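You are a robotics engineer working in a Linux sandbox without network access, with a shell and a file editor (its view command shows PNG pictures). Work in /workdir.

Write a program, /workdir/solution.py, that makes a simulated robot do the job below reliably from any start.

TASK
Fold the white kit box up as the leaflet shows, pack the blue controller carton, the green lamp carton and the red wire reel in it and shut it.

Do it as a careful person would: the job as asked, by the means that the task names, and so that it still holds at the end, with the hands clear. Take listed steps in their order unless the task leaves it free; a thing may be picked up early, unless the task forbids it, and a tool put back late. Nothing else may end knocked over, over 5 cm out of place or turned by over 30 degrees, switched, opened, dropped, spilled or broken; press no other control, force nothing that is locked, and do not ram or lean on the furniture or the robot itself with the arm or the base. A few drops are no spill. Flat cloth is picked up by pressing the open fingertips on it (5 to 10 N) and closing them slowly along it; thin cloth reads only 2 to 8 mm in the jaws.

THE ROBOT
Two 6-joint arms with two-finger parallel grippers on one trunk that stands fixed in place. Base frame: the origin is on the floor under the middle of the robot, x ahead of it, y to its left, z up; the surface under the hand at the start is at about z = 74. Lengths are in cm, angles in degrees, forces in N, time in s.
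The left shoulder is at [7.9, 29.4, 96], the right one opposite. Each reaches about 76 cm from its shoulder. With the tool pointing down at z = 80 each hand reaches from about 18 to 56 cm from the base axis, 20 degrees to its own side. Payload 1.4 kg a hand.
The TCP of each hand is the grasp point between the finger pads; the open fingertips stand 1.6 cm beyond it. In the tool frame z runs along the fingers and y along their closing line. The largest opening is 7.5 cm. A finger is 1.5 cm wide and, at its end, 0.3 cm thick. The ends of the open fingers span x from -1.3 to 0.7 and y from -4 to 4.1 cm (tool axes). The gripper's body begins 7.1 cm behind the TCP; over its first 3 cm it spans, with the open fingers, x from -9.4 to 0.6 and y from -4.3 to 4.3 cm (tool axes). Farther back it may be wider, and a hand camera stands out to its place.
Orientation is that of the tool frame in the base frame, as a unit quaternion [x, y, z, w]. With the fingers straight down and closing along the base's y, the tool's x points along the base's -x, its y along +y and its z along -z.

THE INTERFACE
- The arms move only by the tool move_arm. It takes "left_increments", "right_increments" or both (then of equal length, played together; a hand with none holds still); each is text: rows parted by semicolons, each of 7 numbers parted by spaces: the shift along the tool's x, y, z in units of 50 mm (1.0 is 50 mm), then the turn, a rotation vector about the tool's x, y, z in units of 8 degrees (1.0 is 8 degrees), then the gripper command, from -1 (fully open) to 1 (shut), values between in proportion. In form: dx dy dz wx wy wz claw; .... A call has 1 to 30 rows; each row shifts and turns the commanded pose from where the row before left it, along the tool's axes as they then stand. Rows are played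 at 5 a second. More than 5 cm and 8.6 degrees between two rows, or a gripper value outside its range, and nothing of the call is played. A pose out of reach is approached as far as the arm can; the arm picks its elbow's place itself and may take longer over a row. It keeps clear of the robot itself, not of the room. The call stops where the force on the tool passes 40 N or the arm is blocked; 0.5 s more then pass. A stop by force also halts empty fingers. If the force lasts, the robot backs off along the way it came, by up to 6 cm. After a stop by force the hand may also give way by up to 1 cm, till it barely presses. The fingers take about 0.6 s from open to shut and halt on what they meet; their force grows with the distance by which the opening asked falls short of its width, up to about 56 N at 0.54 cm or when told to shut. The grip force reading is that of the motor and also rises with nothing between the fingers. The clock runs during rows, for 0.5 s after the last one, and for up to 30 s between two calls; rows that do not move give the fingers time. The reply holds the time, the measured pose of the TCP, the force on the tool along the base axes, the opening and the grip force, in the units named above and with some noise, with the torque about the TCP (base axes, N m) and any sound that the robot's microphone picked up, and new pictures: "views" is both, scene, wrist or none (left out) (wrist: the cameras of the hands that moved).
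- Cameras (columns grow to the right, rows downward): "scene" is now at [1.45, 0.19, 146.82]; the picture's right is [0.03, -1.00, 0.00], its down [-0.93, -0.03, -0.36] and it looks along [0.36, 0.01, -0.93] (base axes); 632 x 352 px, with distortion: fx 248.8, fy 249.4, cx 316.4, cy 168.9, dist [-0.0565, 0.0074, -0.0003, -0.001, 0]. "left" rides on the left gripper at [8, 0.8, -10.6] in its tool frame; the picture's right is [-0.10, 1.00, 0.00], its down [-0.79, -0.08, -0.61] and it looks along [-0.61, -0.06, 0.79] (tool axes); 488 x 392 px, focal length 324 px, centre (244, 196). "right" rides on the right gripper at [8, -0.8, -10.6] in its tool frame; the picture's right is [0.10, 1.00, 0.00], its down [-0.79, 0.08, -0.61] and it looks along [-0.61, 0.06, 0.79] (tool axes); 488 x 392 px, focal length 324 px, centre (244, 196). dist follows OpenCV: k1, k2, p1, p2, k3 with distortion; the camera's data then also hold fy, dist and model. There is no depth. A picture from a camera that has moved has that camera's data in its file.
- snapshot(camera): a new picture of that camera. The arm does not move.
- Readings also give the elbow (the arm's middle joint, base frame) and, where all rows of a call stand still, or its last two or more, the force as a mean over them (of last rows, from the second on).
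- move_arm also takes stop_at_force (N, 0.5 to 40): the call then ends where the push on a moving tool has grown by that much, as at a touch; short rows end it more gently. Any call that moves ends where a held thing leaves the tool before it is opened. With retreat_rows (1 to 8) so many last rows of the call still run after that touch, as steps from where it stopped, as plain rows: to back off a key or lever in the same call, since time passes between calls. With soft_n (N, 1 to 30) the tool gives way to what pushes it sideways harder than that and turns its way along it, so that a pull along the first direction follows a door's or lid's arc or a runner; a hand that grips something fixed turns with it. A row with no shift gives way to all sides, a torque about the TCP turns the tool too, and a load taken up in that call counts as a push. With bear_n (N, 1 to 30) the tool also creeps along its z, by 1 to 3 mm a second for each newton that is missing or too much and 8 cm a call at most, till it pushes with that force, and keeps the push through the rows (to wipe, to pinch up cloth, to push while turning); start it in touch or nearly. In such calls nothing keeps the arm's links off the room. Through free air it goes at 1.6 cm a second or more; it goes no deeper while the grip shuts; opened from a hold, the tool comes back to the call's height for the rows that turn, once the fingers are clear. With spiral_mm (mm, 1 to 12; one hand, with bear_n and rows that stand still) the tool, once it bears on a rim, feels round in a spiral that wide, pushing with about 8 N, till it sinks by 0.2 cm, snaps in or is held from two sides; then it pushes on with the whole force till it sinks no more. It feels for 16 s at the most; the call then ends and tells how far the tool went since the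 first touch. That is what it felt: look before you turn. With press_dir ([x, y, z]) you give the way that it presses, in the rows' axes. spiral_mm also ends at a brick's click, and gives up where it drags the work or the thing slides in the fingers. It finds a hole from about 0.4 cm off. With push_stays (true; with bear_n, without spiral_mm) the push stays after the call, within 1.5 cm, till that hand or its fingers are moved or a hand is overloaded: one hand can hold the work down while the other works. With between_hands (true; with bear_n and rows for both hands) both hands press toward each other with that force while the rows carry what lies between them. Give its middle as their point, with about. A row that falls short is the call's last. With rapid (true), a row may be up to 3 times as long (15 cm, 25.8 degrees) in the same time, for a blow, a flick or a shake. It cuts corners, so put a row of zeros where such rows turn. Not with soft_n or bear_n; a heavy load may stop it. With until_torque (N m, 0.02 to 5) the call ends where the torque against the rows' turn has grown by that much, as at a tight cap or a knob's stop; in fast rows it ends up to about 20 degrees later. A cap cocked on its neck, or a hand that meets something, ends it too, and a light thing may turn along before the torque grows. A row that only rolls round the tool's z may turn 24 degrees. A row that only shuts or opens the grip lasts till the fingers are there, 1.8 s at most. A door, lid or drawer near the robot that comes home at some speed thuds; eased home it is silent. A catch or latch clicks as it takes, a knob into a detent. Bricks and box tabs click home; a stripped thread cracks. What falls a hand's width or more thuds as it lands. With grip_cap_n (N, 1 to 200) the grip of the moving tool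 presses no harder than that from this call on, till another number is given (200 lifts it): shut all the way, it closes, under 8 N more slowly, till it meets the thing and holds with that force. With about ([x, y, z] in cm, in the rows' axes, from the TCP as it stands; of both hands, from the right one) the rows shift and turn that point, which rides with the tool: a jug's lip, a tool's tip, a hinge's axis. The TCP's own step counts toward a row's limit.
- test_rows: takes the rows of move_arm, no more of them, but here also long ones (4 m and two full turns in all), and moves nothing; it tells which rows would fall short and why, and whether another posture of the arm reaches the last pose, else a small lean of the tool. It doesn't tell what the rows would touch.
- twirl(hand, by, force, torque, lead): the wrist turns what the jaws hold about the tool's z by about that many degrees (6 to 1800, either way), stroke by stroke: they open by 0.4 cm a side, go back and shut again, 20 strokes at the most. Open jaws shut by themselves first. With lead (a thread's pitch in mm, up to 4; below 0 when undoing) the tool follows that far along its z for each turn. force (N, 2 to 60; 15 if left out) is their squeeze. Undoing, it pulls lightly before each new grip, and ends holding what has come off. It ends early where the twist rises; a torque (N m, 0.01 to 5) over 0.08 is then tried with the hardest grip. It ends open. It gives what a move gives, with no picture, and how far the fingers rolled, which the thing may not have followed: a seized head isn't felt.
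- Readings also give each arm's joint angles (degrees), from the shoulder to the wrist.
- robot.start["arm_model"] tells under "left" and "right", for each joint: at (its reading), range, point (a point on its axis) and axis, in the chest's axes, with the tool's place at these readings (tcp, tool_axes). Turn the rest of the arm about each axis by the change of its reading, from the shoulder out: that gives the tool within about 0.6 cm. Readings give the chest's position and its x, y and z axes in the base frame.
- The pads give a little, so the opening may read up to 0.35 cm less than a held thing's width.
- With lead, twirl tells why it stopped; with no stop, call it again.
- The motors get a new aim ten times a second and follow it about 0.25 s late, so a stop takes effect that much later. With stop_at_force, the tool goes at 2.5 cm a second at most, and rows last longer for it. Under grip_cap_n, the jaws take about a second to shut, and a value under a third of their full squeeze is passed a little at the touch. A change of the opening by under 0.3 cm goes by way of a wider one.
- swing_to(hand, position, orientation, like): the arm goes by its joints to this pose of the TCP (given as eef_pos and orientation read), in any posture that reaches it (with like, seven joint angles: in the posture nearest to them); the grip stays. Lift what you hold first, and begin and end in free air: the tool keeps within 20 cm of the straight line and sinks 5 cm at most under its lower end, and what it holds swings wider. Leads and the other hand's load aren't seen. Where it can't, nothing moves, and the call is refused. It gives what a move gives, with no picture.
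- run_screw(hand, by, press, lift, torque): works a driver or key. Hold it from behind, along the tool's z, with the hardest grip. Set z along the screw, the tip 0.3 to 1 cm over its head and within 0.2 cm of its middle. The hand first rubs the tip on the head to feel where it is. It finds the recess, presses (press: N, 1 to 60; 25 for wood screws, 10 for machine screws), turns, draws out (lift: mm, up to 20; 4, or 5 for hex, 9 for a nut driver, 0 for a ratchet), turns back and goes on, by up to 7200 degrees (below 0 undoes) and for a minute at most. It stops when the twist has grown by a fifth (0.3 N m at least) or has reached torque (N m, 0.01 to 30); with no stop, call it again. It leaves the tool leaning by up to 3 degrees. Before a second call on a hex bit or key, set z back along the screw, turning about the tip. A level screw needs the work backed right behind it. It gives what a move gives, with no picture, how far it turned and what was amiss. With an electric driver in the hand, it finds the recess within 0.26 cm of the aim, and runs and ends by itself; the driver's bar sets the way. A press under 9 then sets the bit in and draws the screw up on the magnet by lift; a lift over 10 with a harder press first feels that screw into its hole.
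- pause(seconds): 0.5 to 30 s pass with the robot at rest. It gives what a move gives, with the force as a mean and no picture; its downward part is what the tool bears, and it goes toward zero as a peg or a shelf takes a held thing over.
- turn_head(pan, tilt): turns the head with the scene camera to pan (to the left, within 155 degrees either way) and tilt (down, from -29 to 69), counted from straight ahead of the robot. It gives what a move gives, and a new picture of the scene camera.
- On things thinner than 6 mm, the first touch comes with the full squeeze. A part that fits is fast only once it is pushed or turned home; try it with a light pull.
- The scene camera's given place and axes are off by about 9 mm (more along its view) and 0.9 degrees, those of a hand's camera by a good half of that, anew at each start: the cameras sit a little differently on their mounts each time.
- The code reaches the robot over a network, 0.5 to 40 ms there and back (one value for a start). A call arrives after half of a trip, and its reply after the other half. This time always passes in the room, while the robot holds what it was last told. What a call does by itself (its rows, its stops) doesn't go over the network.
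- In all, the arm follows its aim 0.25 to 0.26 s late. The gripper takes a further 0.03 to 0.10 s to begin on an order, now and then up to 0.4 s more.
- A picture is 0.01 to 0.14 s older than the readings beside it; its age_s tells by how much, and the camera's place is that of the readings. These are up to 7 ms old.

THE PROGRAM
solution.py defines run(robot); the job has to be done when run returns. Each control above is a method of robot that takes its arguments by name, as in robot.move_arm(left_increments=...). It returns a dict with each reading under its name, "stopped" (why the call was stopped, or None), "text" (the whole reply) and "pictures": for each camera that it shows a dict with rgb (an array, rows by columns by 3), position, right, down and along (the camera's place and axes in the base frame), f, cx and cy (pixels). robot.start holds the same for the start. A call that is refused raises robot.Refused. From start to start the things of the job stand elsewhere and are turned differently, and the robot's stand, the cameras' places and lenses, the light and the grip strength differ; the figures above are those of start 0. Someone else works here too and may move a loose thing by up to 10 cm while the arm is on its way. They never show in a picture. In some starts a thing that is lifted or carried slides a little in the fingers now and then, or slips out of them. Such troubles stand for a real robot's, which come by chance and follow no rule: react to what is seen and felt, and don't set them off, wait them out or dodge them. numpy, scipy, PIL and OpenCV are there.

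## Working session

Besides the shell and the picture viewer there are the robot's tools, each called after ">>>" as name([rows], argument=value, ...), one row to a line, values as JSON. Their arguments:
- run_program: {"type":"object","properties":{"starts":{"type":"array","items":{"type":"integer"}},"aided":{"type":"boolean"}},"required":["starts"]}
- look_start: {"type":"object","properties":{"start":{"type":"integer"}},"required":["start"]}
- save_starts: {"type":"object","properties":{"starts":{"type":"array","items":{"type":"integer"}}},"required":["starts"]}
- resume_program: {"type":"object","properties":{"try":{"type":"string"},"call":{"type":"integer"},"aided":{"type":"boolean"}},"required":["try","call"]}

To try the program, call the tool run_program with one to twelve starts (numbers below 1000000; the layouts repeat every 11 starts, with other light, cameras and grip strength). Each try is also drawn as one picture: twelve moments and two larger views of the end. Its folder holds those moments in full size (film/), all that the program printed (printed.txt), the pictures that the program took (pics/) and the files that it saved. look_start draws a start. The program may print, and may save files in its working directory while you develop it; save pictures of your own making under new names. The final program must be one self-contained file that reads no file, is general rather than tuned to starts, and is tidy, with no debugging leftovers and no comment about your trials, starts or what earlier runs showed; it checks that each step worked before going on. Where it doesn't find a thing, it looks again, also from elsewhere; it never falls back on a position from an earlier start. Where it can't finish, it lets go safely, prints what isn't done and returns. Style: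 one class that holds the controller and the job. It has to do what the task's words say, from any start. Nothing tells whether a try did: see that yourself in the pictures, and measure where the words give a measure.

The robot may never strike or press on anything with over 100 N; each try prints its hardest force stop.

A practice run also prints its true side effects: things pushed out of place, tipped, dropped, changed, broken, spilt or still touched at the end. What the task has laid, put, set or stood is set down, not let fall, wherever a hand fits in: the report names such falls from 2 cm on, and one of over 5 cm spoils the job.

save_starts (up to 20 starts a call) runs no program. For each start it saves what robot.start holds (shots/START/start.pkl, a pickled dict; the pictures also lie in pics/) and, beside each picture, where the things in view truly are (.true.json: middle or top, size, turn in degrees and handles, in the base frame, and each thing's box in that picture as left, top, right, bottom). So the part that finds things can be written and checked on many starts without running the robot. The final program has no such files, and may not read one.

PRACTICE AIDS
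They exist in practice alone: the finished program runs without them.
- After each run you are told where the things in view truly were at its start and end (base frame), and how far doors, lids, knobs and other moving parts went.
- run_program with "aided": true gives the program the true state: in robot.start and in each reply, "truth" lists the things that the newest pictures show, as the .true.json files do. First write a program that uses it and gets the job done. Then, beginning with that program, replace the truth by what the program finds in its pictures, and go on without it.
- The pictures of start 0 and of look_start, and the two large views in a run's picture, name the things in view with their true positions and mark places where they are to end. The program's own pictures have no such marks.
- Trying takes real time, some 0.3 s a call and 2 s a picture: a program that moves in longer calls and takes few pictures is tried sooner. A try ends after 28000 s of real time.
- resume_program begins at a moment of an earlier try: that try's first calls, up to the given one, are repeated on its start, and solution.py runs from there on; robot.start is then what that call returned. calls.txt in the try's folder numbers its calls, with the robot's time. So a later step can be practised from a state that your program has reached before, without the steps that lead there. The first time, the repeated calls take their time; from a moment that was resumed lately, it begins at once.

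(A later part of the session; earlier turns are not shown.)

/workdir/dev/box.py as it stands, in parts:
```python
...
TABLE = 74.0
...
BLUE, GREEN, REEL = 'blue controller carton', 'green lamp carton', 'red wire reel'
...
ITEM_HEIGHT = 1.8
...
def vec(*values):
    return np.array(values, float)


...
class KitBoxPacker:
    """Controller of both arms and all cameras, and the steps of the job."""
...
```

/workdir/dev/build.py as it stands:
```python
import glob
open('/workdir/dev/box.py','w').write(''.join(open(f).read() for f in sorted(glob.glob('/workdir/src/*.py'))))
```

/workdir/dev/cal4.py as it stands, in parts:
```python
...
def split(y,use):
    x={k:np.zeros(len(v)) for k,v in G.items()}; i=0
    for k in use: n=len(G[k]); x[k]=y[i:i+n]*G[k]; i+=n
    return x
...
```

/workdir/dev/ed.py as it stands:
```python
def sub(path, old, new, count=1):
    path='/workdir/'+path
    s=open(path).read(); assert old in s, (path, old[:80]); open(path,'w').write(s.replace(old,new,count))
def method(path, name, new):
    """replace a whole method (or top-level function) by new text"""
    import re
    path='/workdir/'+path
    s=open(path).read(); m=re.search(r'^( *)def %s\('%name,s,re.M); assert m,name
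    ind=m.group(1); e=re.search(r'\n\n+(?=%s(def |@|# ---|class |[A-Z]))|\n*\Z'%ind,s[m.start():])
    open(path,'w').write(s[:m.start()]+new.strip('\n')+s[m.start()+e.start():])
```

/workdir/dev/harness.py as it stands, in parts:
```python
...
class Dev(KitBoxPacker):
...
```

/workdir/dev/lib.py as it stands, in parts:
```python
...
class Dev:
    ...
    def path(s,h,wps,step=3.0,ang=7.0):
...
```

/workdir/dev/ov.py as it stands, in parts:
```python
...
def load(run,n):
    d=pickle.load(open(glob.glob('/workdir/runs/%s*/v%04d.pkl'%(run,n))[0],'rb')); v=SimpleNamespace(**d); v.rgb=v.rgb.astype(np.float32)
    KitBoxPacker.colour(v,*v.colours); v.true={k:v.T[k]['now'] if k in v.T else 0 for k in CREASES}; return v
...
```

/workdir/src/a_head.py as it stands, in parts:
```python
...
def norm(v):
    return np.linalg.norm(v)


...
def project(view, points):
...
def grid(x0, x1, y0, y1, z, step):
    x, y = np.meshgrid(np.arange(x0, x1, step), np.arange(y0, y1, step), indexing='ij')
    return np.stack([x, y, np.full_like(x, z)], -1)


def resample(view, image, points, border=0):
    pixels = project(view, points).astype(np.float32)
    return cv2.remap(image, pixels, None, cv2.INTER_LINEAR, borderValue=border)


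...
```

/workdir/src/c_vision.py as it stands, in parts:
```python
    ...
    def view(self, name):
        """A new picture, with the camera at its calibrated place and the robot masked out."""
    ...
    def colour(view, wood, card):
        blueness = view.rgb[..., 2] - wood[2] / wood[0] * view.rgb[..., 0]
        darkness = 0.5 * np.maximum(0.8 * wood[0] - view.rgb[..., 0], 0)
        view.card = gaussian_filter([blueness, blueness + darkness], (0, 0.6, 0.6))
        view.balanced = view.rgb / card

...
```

View /workdir/tmp/a.png

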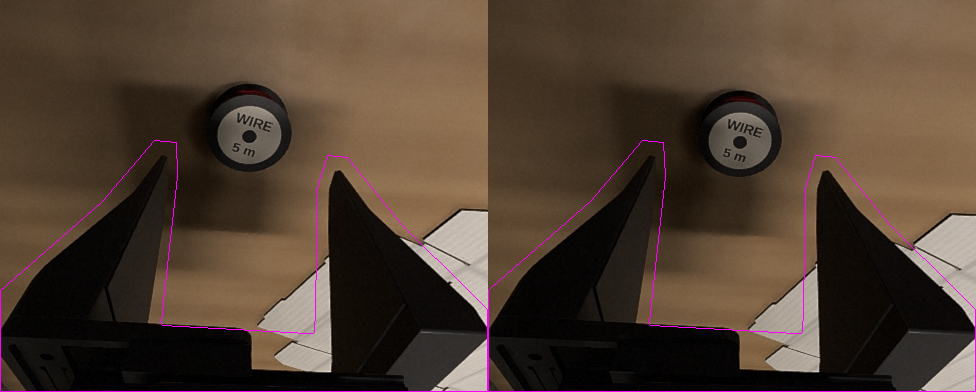

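```bash
cd /workdir; cat > /tmp/e.py <<'E'
import sys; sys.path.insert(0,'dev')
from ed import *
method('src/c_vision.py','find_reel','''
    def find_reel(self, view, height):
        """Centre of the reel whose bottom is this high: a white label inside a dark rim."""
        step = 0.12
        table = grid(12, 70, -55, 58, TABLE + height + ITEM_HEIGHT, step)
        seen = (resample(view, view.mask, table, 1) == 0) & ((table - view.p) @ view.R[:, 2] > 5)
        light = resample(view, np.sqrt(view.balanced[..., 2]), table) * seen
        radius = np.linalg.norm(np.mgrid[-20:21, -20:21], axis=0) * step
        label, rim = (radius > 0.6) & (radius < 1.55), (radius > 1.95) & (radius < 2.3)
        compass = np.arctan2(*np.mgrid[-20:21, -20:21]) // (np.pi / 3) % 6

        def mean(zone):
            total, share = (cv2.filter2D(image.astype(np.float32), -1, zone / zone.sum())
                            for image in (light, seen))
            return np.where(share > 0.2, total / np.maximum(share, 0.2), np.nan)

        steps = np.sort([mean(label & (compass == k)) - mean(rim & (compass == k)) for k in range(6)], 0)
        score = np.nan_to_num((steps[0] + steps[1] + steps[4]) / 3 / (mean(label) + 0.1))
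        row, column = np.unravel_index(score.argmax(), score.shape)
        self.score = score[row, column]
        return vec(*table[row, column, :2], 0) if score[row, column] > 0.2 else None
''')
E
python3 /tmp/e.py; python3 dev/build.py; cat > /tmp/t.py <<'E'
import sys; sys.path.insert(0,'/workdir/dev')
from ov import *
import random
s=Dev.__new__(Dev)
fs=sorted(glob.glob('/workdir/runs/04[6-9]*/v*.pkl')+glob.glob('/workdir/runs/05*/v*.pkl')); random.seed(1); random.shuffle(fs); print(len(fs))
ok=[];t0=time.time()
for f in fs[:150]:
    d=pickle.load(open(f,'rb')); v=SimpleNamespace(**d); v.rgb=v.rgb.astype(np.float32); KitBoxPacker.colour(v,*v.colours)
    t=v.T.get(REEL)
    if not t: continue
    p=s.find_reel(v,0); c=vec(*t['centre'][:2],75.8); px=project(v,c); vis=(px>0).all() and px[0]<v.mask.shape[1] and px[1]<v.mask.shape[0] and v.mask[int(px[1]),int(px[0])]==0
    e=None if p is None else norm(p[:2]-c[:2])
    if e is not None and e<1.5: ok.append((v.name[0],round(float(s.score),2),round(e,1)))
    elif vis or p is not None: print(f[14:],v.name,'vis',vis,px.round(),p,'%.2f'%s.score)
    else: ok.append(('n',round(float(s.score),2),0))
print(time.time()-t0)
for k in 'slrn': a=np.array([o[1:] for o in ok if o[0]==k]); print(k,len(a),a.min(0) if len(a) else '',a.max(0) if len(a) else '')
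E
python3 /tmp/t.py
```

```text
275
053_start2/v0141.pkl scene vis False [432. 170.] [ 31.44 -37.84   0.  ] 0.28
049_start2/v0098.pkl scene vis False [432. 170.] [ 31.44 -37.96   0.  ] 0.28
050_start2/v0203.pkl scene vis False [432. 170.] [ 31.44 -37.84   0.  ] 0.28
048_start2/v0033.pkl right vis False [-364.  168.] [60.96 17.36  0.  ] 0.25
049_start9/v0008.pkl left vis False [-44.  15.] [31.68  0.32  0.  ] 0.27
054_start2/v0138.pkl scene vis False [432. 170.] [ 31.44 -37.84   0.  ] 0.28
049_start2/v0062.pkl right vis False [326. 316.] [ 30.96 -38.2    0.  ] 0.30
049_start9/v0027.pkl right vis False [-86.  49.] [ 63.84 -31.36   0.  ] 0.21
049_start2/v0116.pkl left vis False [469. 326.] [19.44 10.16  0.  ] 0.24
050_start2/v0180.pkl scene vis False [432. 170.] [ 31.44 -37.84   0.  ] 0.28
054_start2/v0231.pkl scene vis False [432. 170.] [ 31.44 -37.84   0.  ] 0.27
054_start2/v0154.pkl scene vis False [432. 170.] [ 31.44 -37.84   0.  ] 0.28
049_start2/v0029.pkl right vis False [  388. -1755.] [20.52 18.2   0.  ] 0.21
049_start7/v0023.pkl right vis False [-232.  189.] [ 54.6  -18.76   0.  ] 0.30
049_start2/v0025.pkl right vis False [-463. -621.] [48.6  23.96  0.  ] 0.22
049_start9/v0023.pkl right vis False [-280. -190.] [34.2  1.4  0. ] 0.26
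049_start9/v0012.pkl left vis False [-3013. -1782.] [35.28  9.08  0.  ] 0.28
049_start2/v0033.pkl right vis False [-371.  171.] [60.72 26.84  0.  ] 0.25
049_start7/v0027.pkl right vis False [ -7. 171.] [ 60.48 -28.24   0.  ] 0.20
049_start9/v0025.pkl right vis False [ 847. -641.] [33.96  1.16  0.  ] 0.26
048_start2/v0038.pkl right vis False [-282.  294.] [ 22.8  -29.32   0.  ] 0.30
049_start2/v0008.pkl left vis True [ 56. 191.] [ 52.2  -21.16   0.  ] 0.40
055_start2/v0271.pkl right vis False [-605.  349.] [67.8 57.8  0. ] 0.21
049_start2/v0004.pkl scene vis True [391. 144.] [ 56.16 -28.84   0.  ] 0.36
050_start2/v0177.pkl scene vis False [432. 170.] [ 31.44 -37.84   0.  ] 0.28
048_start2/v0062.pkl right vis False [-274.  287.] [ 22.8  -29.08   0.  ] 0.27
049_start2/v0090.pkl scene vis False [432. 170.] [ 31.44 -37.96   0.  ] 0.27
049_start9/v0086.pkl left vis False [-341.  251.] [46.44  5.96  0.  ] 0.28
056_start2/v0471.pkl left vis False [-80. 157.] [42.   10.52  0.  ] 0.21
050_start2/v0141.pkl scene vis False [432. 170.] [ 31.44 -37.84   0.  ] 0.27
049_start9/v0033.pkl right vis False [ -81. -460.] [33.48  1.76  0.  ] 0.30
049_start2/v0129.pkl right vis True [  5. 263.] None 0.14
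048_start2/v0046.pkl right vis False [-271.  288.] [ 22.8  -29.08   0.  ] 0.27
056_start2/v0412.pkl scene vis True [432. 170.] [ 31.44 -37.84   0.  ] 0.25
050_start2/v0219.pkl scene vis False [432. 170.] [ 31.44 -37.84   0.  ] 0.28
049_start7/v0018.pkl left vis False [ 80. 267.] [ 29.28 -13.6    0.  ] 0.21
049_start2/v0021.pkl right vis False [ 13. 226.] [67.92 -9.52  0.  ] 0.23
049_start2/v0023.pkl right vis False [-55. 480.] [53.76 57.92  0.  ] 0.27
049_start7/v0071.pkl right vis False [339. -62.] [ 61.8  -37.48   0.  ] 0.25
053_start2/v0151.pkl scene vis False [432. 170.] [ 31.44 -37.84   0.  ] 0.28
049_start2/v0108.pkl left vis False [-209.  178.] [69.96 -3.28  0.  ] 0.21
056_start2/v0431.pkl scene vis True [432. 170.] [ 31.44 -37.84   0.  ] 0.24
048_start2/v0023.pkl right vis False [-55. 480.] [53.88 57.92  0.  ] 0.23
048_start2/v0021.pkl right vis False [ 12. 226.] [67.92 -9.4   0.  ] 0.23
049_start7/v0033.pkl right vis False [-291. -249.] [65.76  2.48  0.  ] 0.25
056_start2/v0434.pkl scene vis True [432. 170.] [ 31.44 -37.84   0.  ] 0.24
050_start2/v0164.pkl scene vis False [432. 170.] [ 31.44 -37.84   0.  ] 0.28
049_start2/v0053.pkl right vis False [-127.  223.] [ 18.72 -22.36   0.  ] 0.24
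050_start2/v0167.pkl scene vis False [432. 170.] [ 31.44 -37.84   0.  ] 0.27
049_start7/v0029.pkl right vis False [592. -30.] [34.92 10.16  0.  ] 0.22
048_start2/v0003.pkl scene vis True [391. 144.] [ 56.16 -28.84   0.  ] 0.36
049_start9/v0054.pkl right vis False [-1617. -2901.] [46.32  4.04  0.  ] 0.25
049_start7/v0292.pkl left vis False [393. 348.] [22.56  9.2   0.  ] 0.21
053_start2/v0154.pkl scene vis False [432. 170.] [ 31.44 -37.84   0.  ] 0.28
055_start2/v0379.pkl scene vis False [432. 170.] [ 12. -55.   0.] 0.20
055_start2/v0390.pkl right vis False [ 1490. -4241.] [12.36 -2.56  0.  ] 0.34
049_start7/v0309.pkl right vis False [-8153. -1027.] [57.12 -0.52  0.  ] 0.21
049_start2/v0018.pkl left vis False [169. 310.] [59.76 -4.    0.  ] 0.22
050_start2/v0206.pkl scene vis False [432. 170.] [ 31.44 -37.84   0.  ] 0.28
117.04623198509216
s 37 [0.38 0.1 ] [0.53 0.7 ]
l 0  
r 4 [0.36 0.2 ] [0.39 0.3 ]
n 50 [0.1 0. ] [0.2 0. ]
```

```bash
cd /workdir; cat > /tmp/e.py <<'E'
import sys; sys.path.insert(0,'dev')
from ed import *
method('src/c_vision.py','find_reel','''
    def find_reel(self, view, height):
        """Centre of the reel whose bottom is this high: a white label inside a dark rim."""
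        step = 0.12
        table = grid(12, 70, -55, 58, TABLE + height + ITEM_HEIGHT, step)
        seen = (resample(view, view.mask, table, 1) == 0) & ((table - view.p) @ view.R[:, 2] > 5)
        red, _, blue = np.moveaxis(np.sqrt(resample(view, view.balanced, table)), -1, 0)
        radius = np.linalg.norm(np.mgrid[-20:21, -20:21], axis=0) * step
        label, rim = (radius > 0.6) & (radius < 1.55), (radius > 1.95) & (radius < 2.3)
        compass = np.arctan2(*np.mgrid[-20:21, -20:21]) // (np.pi / 3) % 6

        def mean(image, zone):
            total, share = cv2.split(cv2.filter2D(np.float32(np.dstack([image * seen, seen])), -1, zone / zone.sum()))
            return np.where(share > 0.3, total / np.maximum(share, 0.3), np.nan)

        steps = np.sort([mean(blue, label & (compass == k)) - mean(red, rim & (compass == k)) for k in range(6)], 0)
        score = np.nan_to_num((steps[0] + steps[1] + steps[4]) / 3 / (mean(blue, label) + 0.1))
        row, column = np.unravel_index(score.argmax(), score.shape)
        self.score = score[row, column]
        return vec(*table[row, column, :2], 0) if score[row, column] > 0.2 else None
''')
E
python3 /tmp/e.py; python3 dev/build.py; sed -i 's/fs\[:150\]/fs[:110]/' /tmp/t.py; python3 /tmp/t.py | cut -c1-110 | tail -32
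```

```text
055_start2/v0258.pkl scene vis True [432. 170.] [34.44 36.8   0.  ] 0.37
049_start7/v0115.pkl scene vis True [445. 206.] [30.96 37.76  0.  ] 0.39
049_start9/v0025.pkl right vis False [ 847. -641.] [34.2  0.8  0. ] 0.23
049_start7/v0252.pkl scene vis True [445. 206.] [30.96 37.76  0.  ] 0.38
048_start2/v0038.pkl right vis False [-282.  294.] [ 22.68 -29.2    0.  ] 0.25
049_start2/v0077.pkl scene vis True [395. 141.] [34.32 36.8   0.  ] 0.37
055_start2/v0334.pkl scene vis True [432. 170.] [34.44 36.92  0.  ] 0.37
049_start2/v0008.pkl left vis True [ 56. 191.] [ 52.32 -21.52   0.  ] 0.22
049_start2/v0004.pkl scene vis True [391. 144.] [21.24 26.72  0.  ] 0.36
050_start2/v0177.pkl scene vis False [432. 170.] [ 31.44 -37.72   0.  ] 0.23
048_start2/v0062.pkl right vis False [-274.  287.] [ 22.68 -29.08   0.  ] 0.21
049_start2/v0090.pkl scene vis False [432. 170.] [34.32 36.8   0.  ] 0.37
055_start2/v0349.pkl scene vis True [432. 170.] [34.44 36.8   0.  ] 0.37
049_start2/v0075.pkl left vis False [-392.  408.] [34.8  37.64  0.  ] 0.25
049_start7/v0282.pkl scene vis True [445. 206.] [30.96 37.76  0.  ] 0.39
050_start2/v0141.pkl scene vis False [432. 170.] [ 31.44 -37.72   0.  ] 0.23
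049_start9/v0033.pkl right vis False [ -81. -460.] [34.92 11.96  0.  ] 0.38
049_start2/v0129.pkl right vis True [  5. 263.] None 0.07
049_start7/v0261.pkl scene vis True [445. 206.] [30.96 37.76  0.  ] 0.38
048_start2/v0046.pkl right vis False [-271.  288.] [ 22.68 -29.08   0.  ] 0.22
048_start2/v0052.pkl scene vis True [394. 141.] [21.   27.44  0.  ] 0.36
056_start2/v0412.pkl scene vis True [432. 170.] [34.32 36.44  0.  ] 0.37
050_start2/v0219.pkl scene vis False [432. 170.] [ 31.44 -37.72   0.  ] 0.23
049_start7/v0018.pkl left vis False [ 80. 267.] [ 29.04 -13.48   0.  ] 0.21
049_start7/v0243.pkl scene vis True [445. 206.] [30.96 37.76  0.  ] 0.38
049_start7/v0071.pkl right vis False [339. -62.] [ 39.72 -41.08   0.  ] 0.21
053_start2/v0151.pkl scene vis False [432. 170.] [ 31.44 -37.72   0.  ] 0.24
76.23435235023499
s 3 [0.26 0.  ] [0.37 0.6 ]
l 0  
r 4 [0.35 0.2 ] [0.37 0.3 ]
n 45 [0.06 0.  ] [0.19 0.  ]
```

```bash
cd /workdir; cat > /tmp/e.py <<'E'
import sys; sys.path.insert(0,'dev')
from ed import *
method('src/c_vision.py','find_reel','''
    def find_reel(self, view, height):
        """Centre of the reel whose bottom is this high: a white label inside a dark rim."""
        step = 0.12
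        table = grid(12, 70, -55, 58, TABLE + height + ITEM_HEIGHT, step)
        seen = (resample(view, view.mask, table, 1) == 0) & ((table - view.p) @ view.R[:, 2] > 5)
        red, _, blue = np.moveaxis(np.sqrt(resample(view, view.balanced, table)), -1, 0)
        white, shade = np.minimum(red, blue), 0.3 * red + 0.7 * blue
        radius = np.linalg.norm(np.mgrid[-20:21, -20:21], axis=0) * step
        label, rim = (radius > 0.6) & (radius < 1.55), (radius > 1.95) & (radius < 2.3)
        compass = np.arctan2(*np.mgrid[-20:21, -20:21]) // (np.pi / 3) % 6

        def mean(image, zone):
            return cv2.filter2D(np.float32(image), -1, zone / zone.sum())

        steps = np.sort([mean(white, label & (compass == k)) - mean(shade, rim & (compass == k))
                         for k in range(6)], 0)
        score = (steps[0] + steps[1] + steps.mean(0)) / 3 / (mean(white, label) + 0.1)
        score *= mean(seen, radius < 2.3) > 0.93
        row, column = np.unravel_index(score.argmax(), score.shape)
        self.score = score[row, column]
        return vec(*table[row, column, :2], 0) if score[row, column] > 0.2 else None
''')
E
python3 /tmp/e.py; python3 dev/build.py; sed -i 's/fs\[:110\]/fs[:200]/' /tmp/t.py; python3 /tmp/t.py | cut -c1-110 | tail -32
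```

```text
275
054_start2/v0201.pkl scene vis True [432. 170.] None 0.19
049_start2/v0062.pkl right vis False [326. 316.] [ 30.84 -37.96   0.  ] 0.24
054_start2/v0204.pkl scene vis True [432. 170.] None 0.18
049_start7/v0035.pkl scene vis True [426. 186.] None 0.06
055_start2/v0335.pkl scene vis True [432. 170.] None 0.18
055_start2/v0338.pkl scene vis True [432. 170.] None 0.18
055_start2/v0258.pkl scene vis True [432. 170.] None 0.18
048_start2/v0038.pkl right vis False [-282.  294.] [ 22.56 -29.44   0.  ] 0.21
055_start2/v0334.pkl scene vis True [432. 170.] None 0.18
049_start2/v0008.pkl left vis True [ 56. 191.] None 0.12
049_start2/v0004.pkl scene vis True [391. 144.] [ 56.16 -28.84   0.  ] 0.30
055_start2/v0349.pkl scene vis True [432. 170.] None 0.18
049_start2/v0129.pkl right vis True [  5. 263.] None 0.09
056_start2/v0412.pkl scene vis True [432. 170.] None 0.17
056_start2/v0431.pkl scene vis True [432. 170.] None 0.17
056_start2/v0434.pkl scene vis True [432. 170.] None 0.17
048_start2/v0003.pkl scene vis True [391. 144.] [ 56.16 -28.84   0.  ] 0.30
055_start2/v0256.pkl scene vis True [432. 170.] None 0.18
056_start2/v0409.pkl scene vis True [432. 170.] None 0.17
055_start2/v0261.pkl scene vis True [432. 170.] None 0.18
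048_start2/v0008.pkl left vis True [ 56. 190.] None 0.18
056_start2/v0454.pkl scene vis True [432. 170.] None 0.17
89.85297966003418
s 35 [0.31 0.1 ] [0.43 0.7 ]
l 1 [0.31 0.9 ] [0.31 0.9 ]
r 6 [0.3 0. ] [0.37 0.7 ]
n 136 [0.04 0.  ] [0.2 0. ]
```

```bash
cd /workdir; python3 - <<'E'
import pickle,numpy as np,cv2
v=pickle.load(open('runs/056_start2/v0412.pkl','rb')); im=v['rgb'].copy(); print(v['T']['red wire reel'])
im=cv2.resize(im,None,fx=2,fy=2,interpolation=cv2.INTER_CUBIC)
c,_=cv2.findContours(cv2.resize(v['mask'],None,fx=2,fy=2),cv2.RETR_LIST,cv2.CHAIN_APPROX_SIMPLE); cv2.drawContours(im,c,-1,(255,0,255),1)
cv2.imwrite('tmp/a.png',im[...,::-1])
E
```

```text
{'name': 'red wire reel', 'centre': [42.6, -37.6, 74.9], 'size': [4.8, 4.8, 1.8], 'yaw': -170.0, 'tilt': 0, 'foot_top_z': [74.0, 75.8]}
```

View /workdir/tmp/a.png

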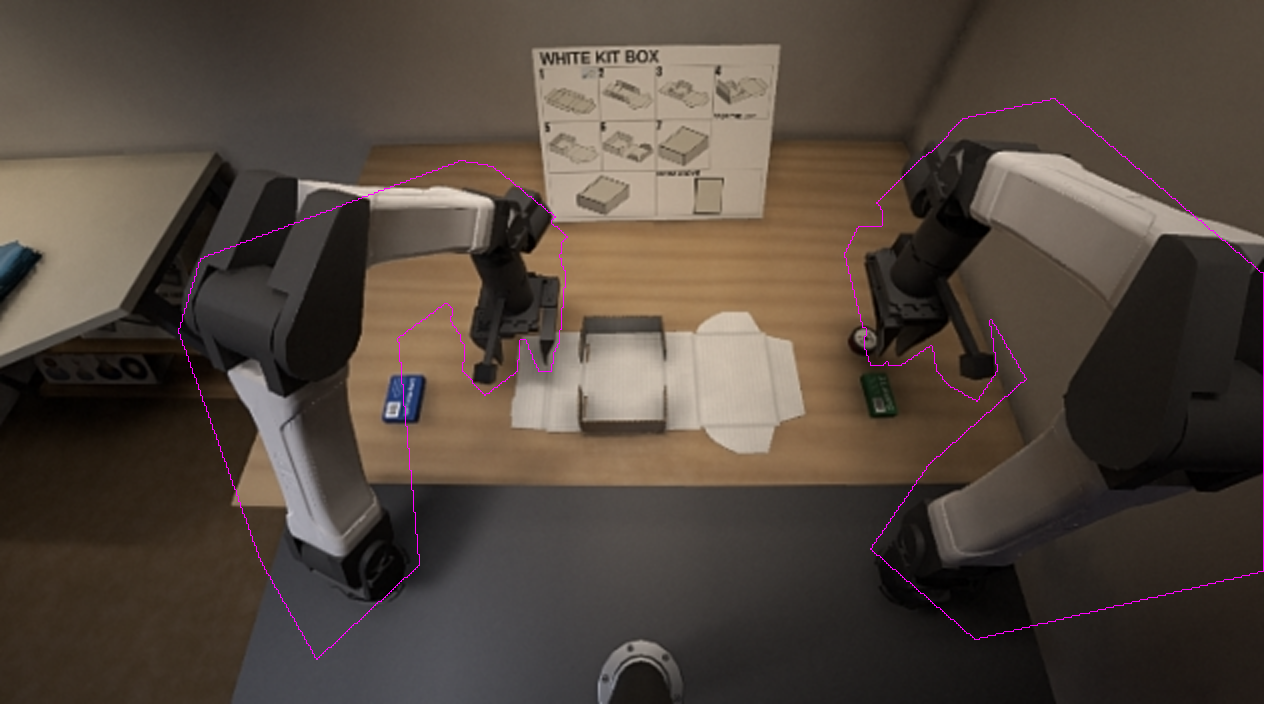

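```bash
cd /workdir; grep -hE "look|survey|calibrated|MARK|TROUBLE" runs/049_start7/log.txt | cut -c1-130 | head -30; echo; grep -hE "look|survey|calibrated|MARK|TROUBLE" runs/049_start2/log.txt runs/052_start7/log.txt| cut -c1-130 | head -30
```

```text
3 survey box [  49.8   -3.4 -179.4] err [ 0.8 -0.3 -1.4]  edge 21.5 leaflet 76.0
34 calibrated box [  49.2   -3.4 -179. ] err [ 0.2 -0.3 -1. ]  15 tips [2, 2] 48s [-0.   0.1  0.6  1.5 -1.3 -0.2] [-0.2 -0.8  0.9 
73 look  0.84 box [  49.2   -3.4 -179. ] err [ 0.2 -0.3 -1. ] 
80 look  0.79 box [  38.     0.5 -176.7] err [ 0.3 -0.2 -0.7] 
92 look  0.84 box [  36.9   -0.1 -154. ] err [ 0.3 -0.2 -0. ] 
103 look  0.88 box [  36.7   -0.2 -137.7] err [ 0.4 -0.2 -0.7] 
115 look  0.84 box [  36.5   -0.2 -106.1] err [ 0.4 -0.2 -0.1] 
125 look  0.83 box [  36.4   -0.3 -101.6] err [ 0.3 -0.2 -0.6] LS=-4(-0)
137 look  0.84 box [  36.5   -0.3 -100.2] err [ 0.4 -0.2 -0.2] LS=-4(-0)
148 look  0.82 box [ 36.1  -0.2 -98.6] err [ 0.3 -0.2 -0.6] LS=-5(-0)
158 look  0.81 box [ 36.2  -0.2 -97.6] err [ 0.4 -0.2 -0.6] LS=-5(-0)
168 look  0.83 box [ 36.3  -0.3 -97.1] err [ 0.4 -0.2 -0.1] LS=-6(-0)
176 TROUBLE the blank cannot be lined up ['line_up']
179 look  0.83 box [ 36.2  -0.2 -96.6] err [ 0.3 -0.2 -0.6] LS=-6(0)
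188 look  0.82 box [ 36.1  -0.2 -96.1] err [ 0.3 -0.2 -0.1] LS=-6(-0)
198 look  0.81 box [ 36.1  -0.1 -95.8] err [ 0.4 -0.2 -0.8] RS=-3(0) LS=-6(-0)
207 look  0.80 box [ 36.   -0.1 -95.3] err [ 0.3 -0.2 -0.3] RS=-4(0) LS=-6(0)
216 look  0.79 box [ 36.   -0.1 -95. ] err [ 0.3 -0.2 -1. ] RS=-4(0) LS=-6(0)
225 look  0.78 box [ 36.   -0.1 -94.7] err [ 0.4 -0.2 -0.7] RS=-5(-0) LS=-6(-0)
234 look  0.79 box [ 36.   -0.1 -94.6] err [ 0.3 -0.2 -0.6] RS=-5(-0) LS=-6(0)
243 look  0.80 box [ 36.1  -0.1 -94.4] err [ 0.4 -0.2 -0.4] RS=-5(-0) LS=-6(-0)
252 look  0.78 box [ 36.   -0.1 -94.3] err [ 0.4 -0.2 -0.3] RS=-5(0) LS=-6(-0)
261 look  0.77 box [ 36.   -0.1 -94.2] err [ 0.4 -0.2 -0.2] RS=-5(-0) LS=-6(-0)
269 TROUBLE the blank cannot be lined up ['line_up']
272 look  0.78 box [ 36.   -0.1 -94.1] err [ 0.4 -0.2 -0.1] RS=-6(-0) LS=-6(-0)
281 look  0.79 box [ 35.9  -0.1 -94. ] err [ 0.4 -0.2 -1. ] RS=-6(0) LS=-6(-0)
312 calibrated box [ 35.9  -0.2 -93.9] err [ 0.4 -0.3 -0.9] RS=-6(0) LS=-6(-0) 12 tips [2, 2] 52s [ 0.3  0.5  0.1  2.2 -1.8  0.1] 
313 MARK 1 make room clock 541.2 real 427

3 survey box [ 37.6   6.3 -93.9] err [ 0.4 -0.8  0.1]  edge 20.0 leaflet 70.5
34 calibrated box [ 37.8   6.8 -94. ] err [ 0.6 -0.3 -0. ]  14 tips [2, 2] 50s [ 0.7 -0.1  0.1 -4.2  1.4 -1.7] [-1.2  0.7  0.2 -0.
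37 TROUBLE a hand was stopped on its way: out of reach ['park', 'pick', 'draw_in', 'travel']
90 look  0.85 box [ 37.9   6.8 -94. ] err [ 0.7 -0.3 -0. ] 
98 look  0.79 box [ 36.3   1.6 -89.8] err [ 0.6 -0.3 -0.8] 
105 look  0.79 box [ 36.1   0.9 -89.5] err [ 0.6 -0.3 -0.5] 
136 calibrated box [ 36.1   1.  -89.6] err [ 0.6 -0.2 -0.6]  15 tips [2, 2] 55s [ 0.8  0.6 -0.3 -4.3  1.6 -1.7] [-1.   1.   0.1 -0
137 MARK 1 make room clock 272.4 real 209
```

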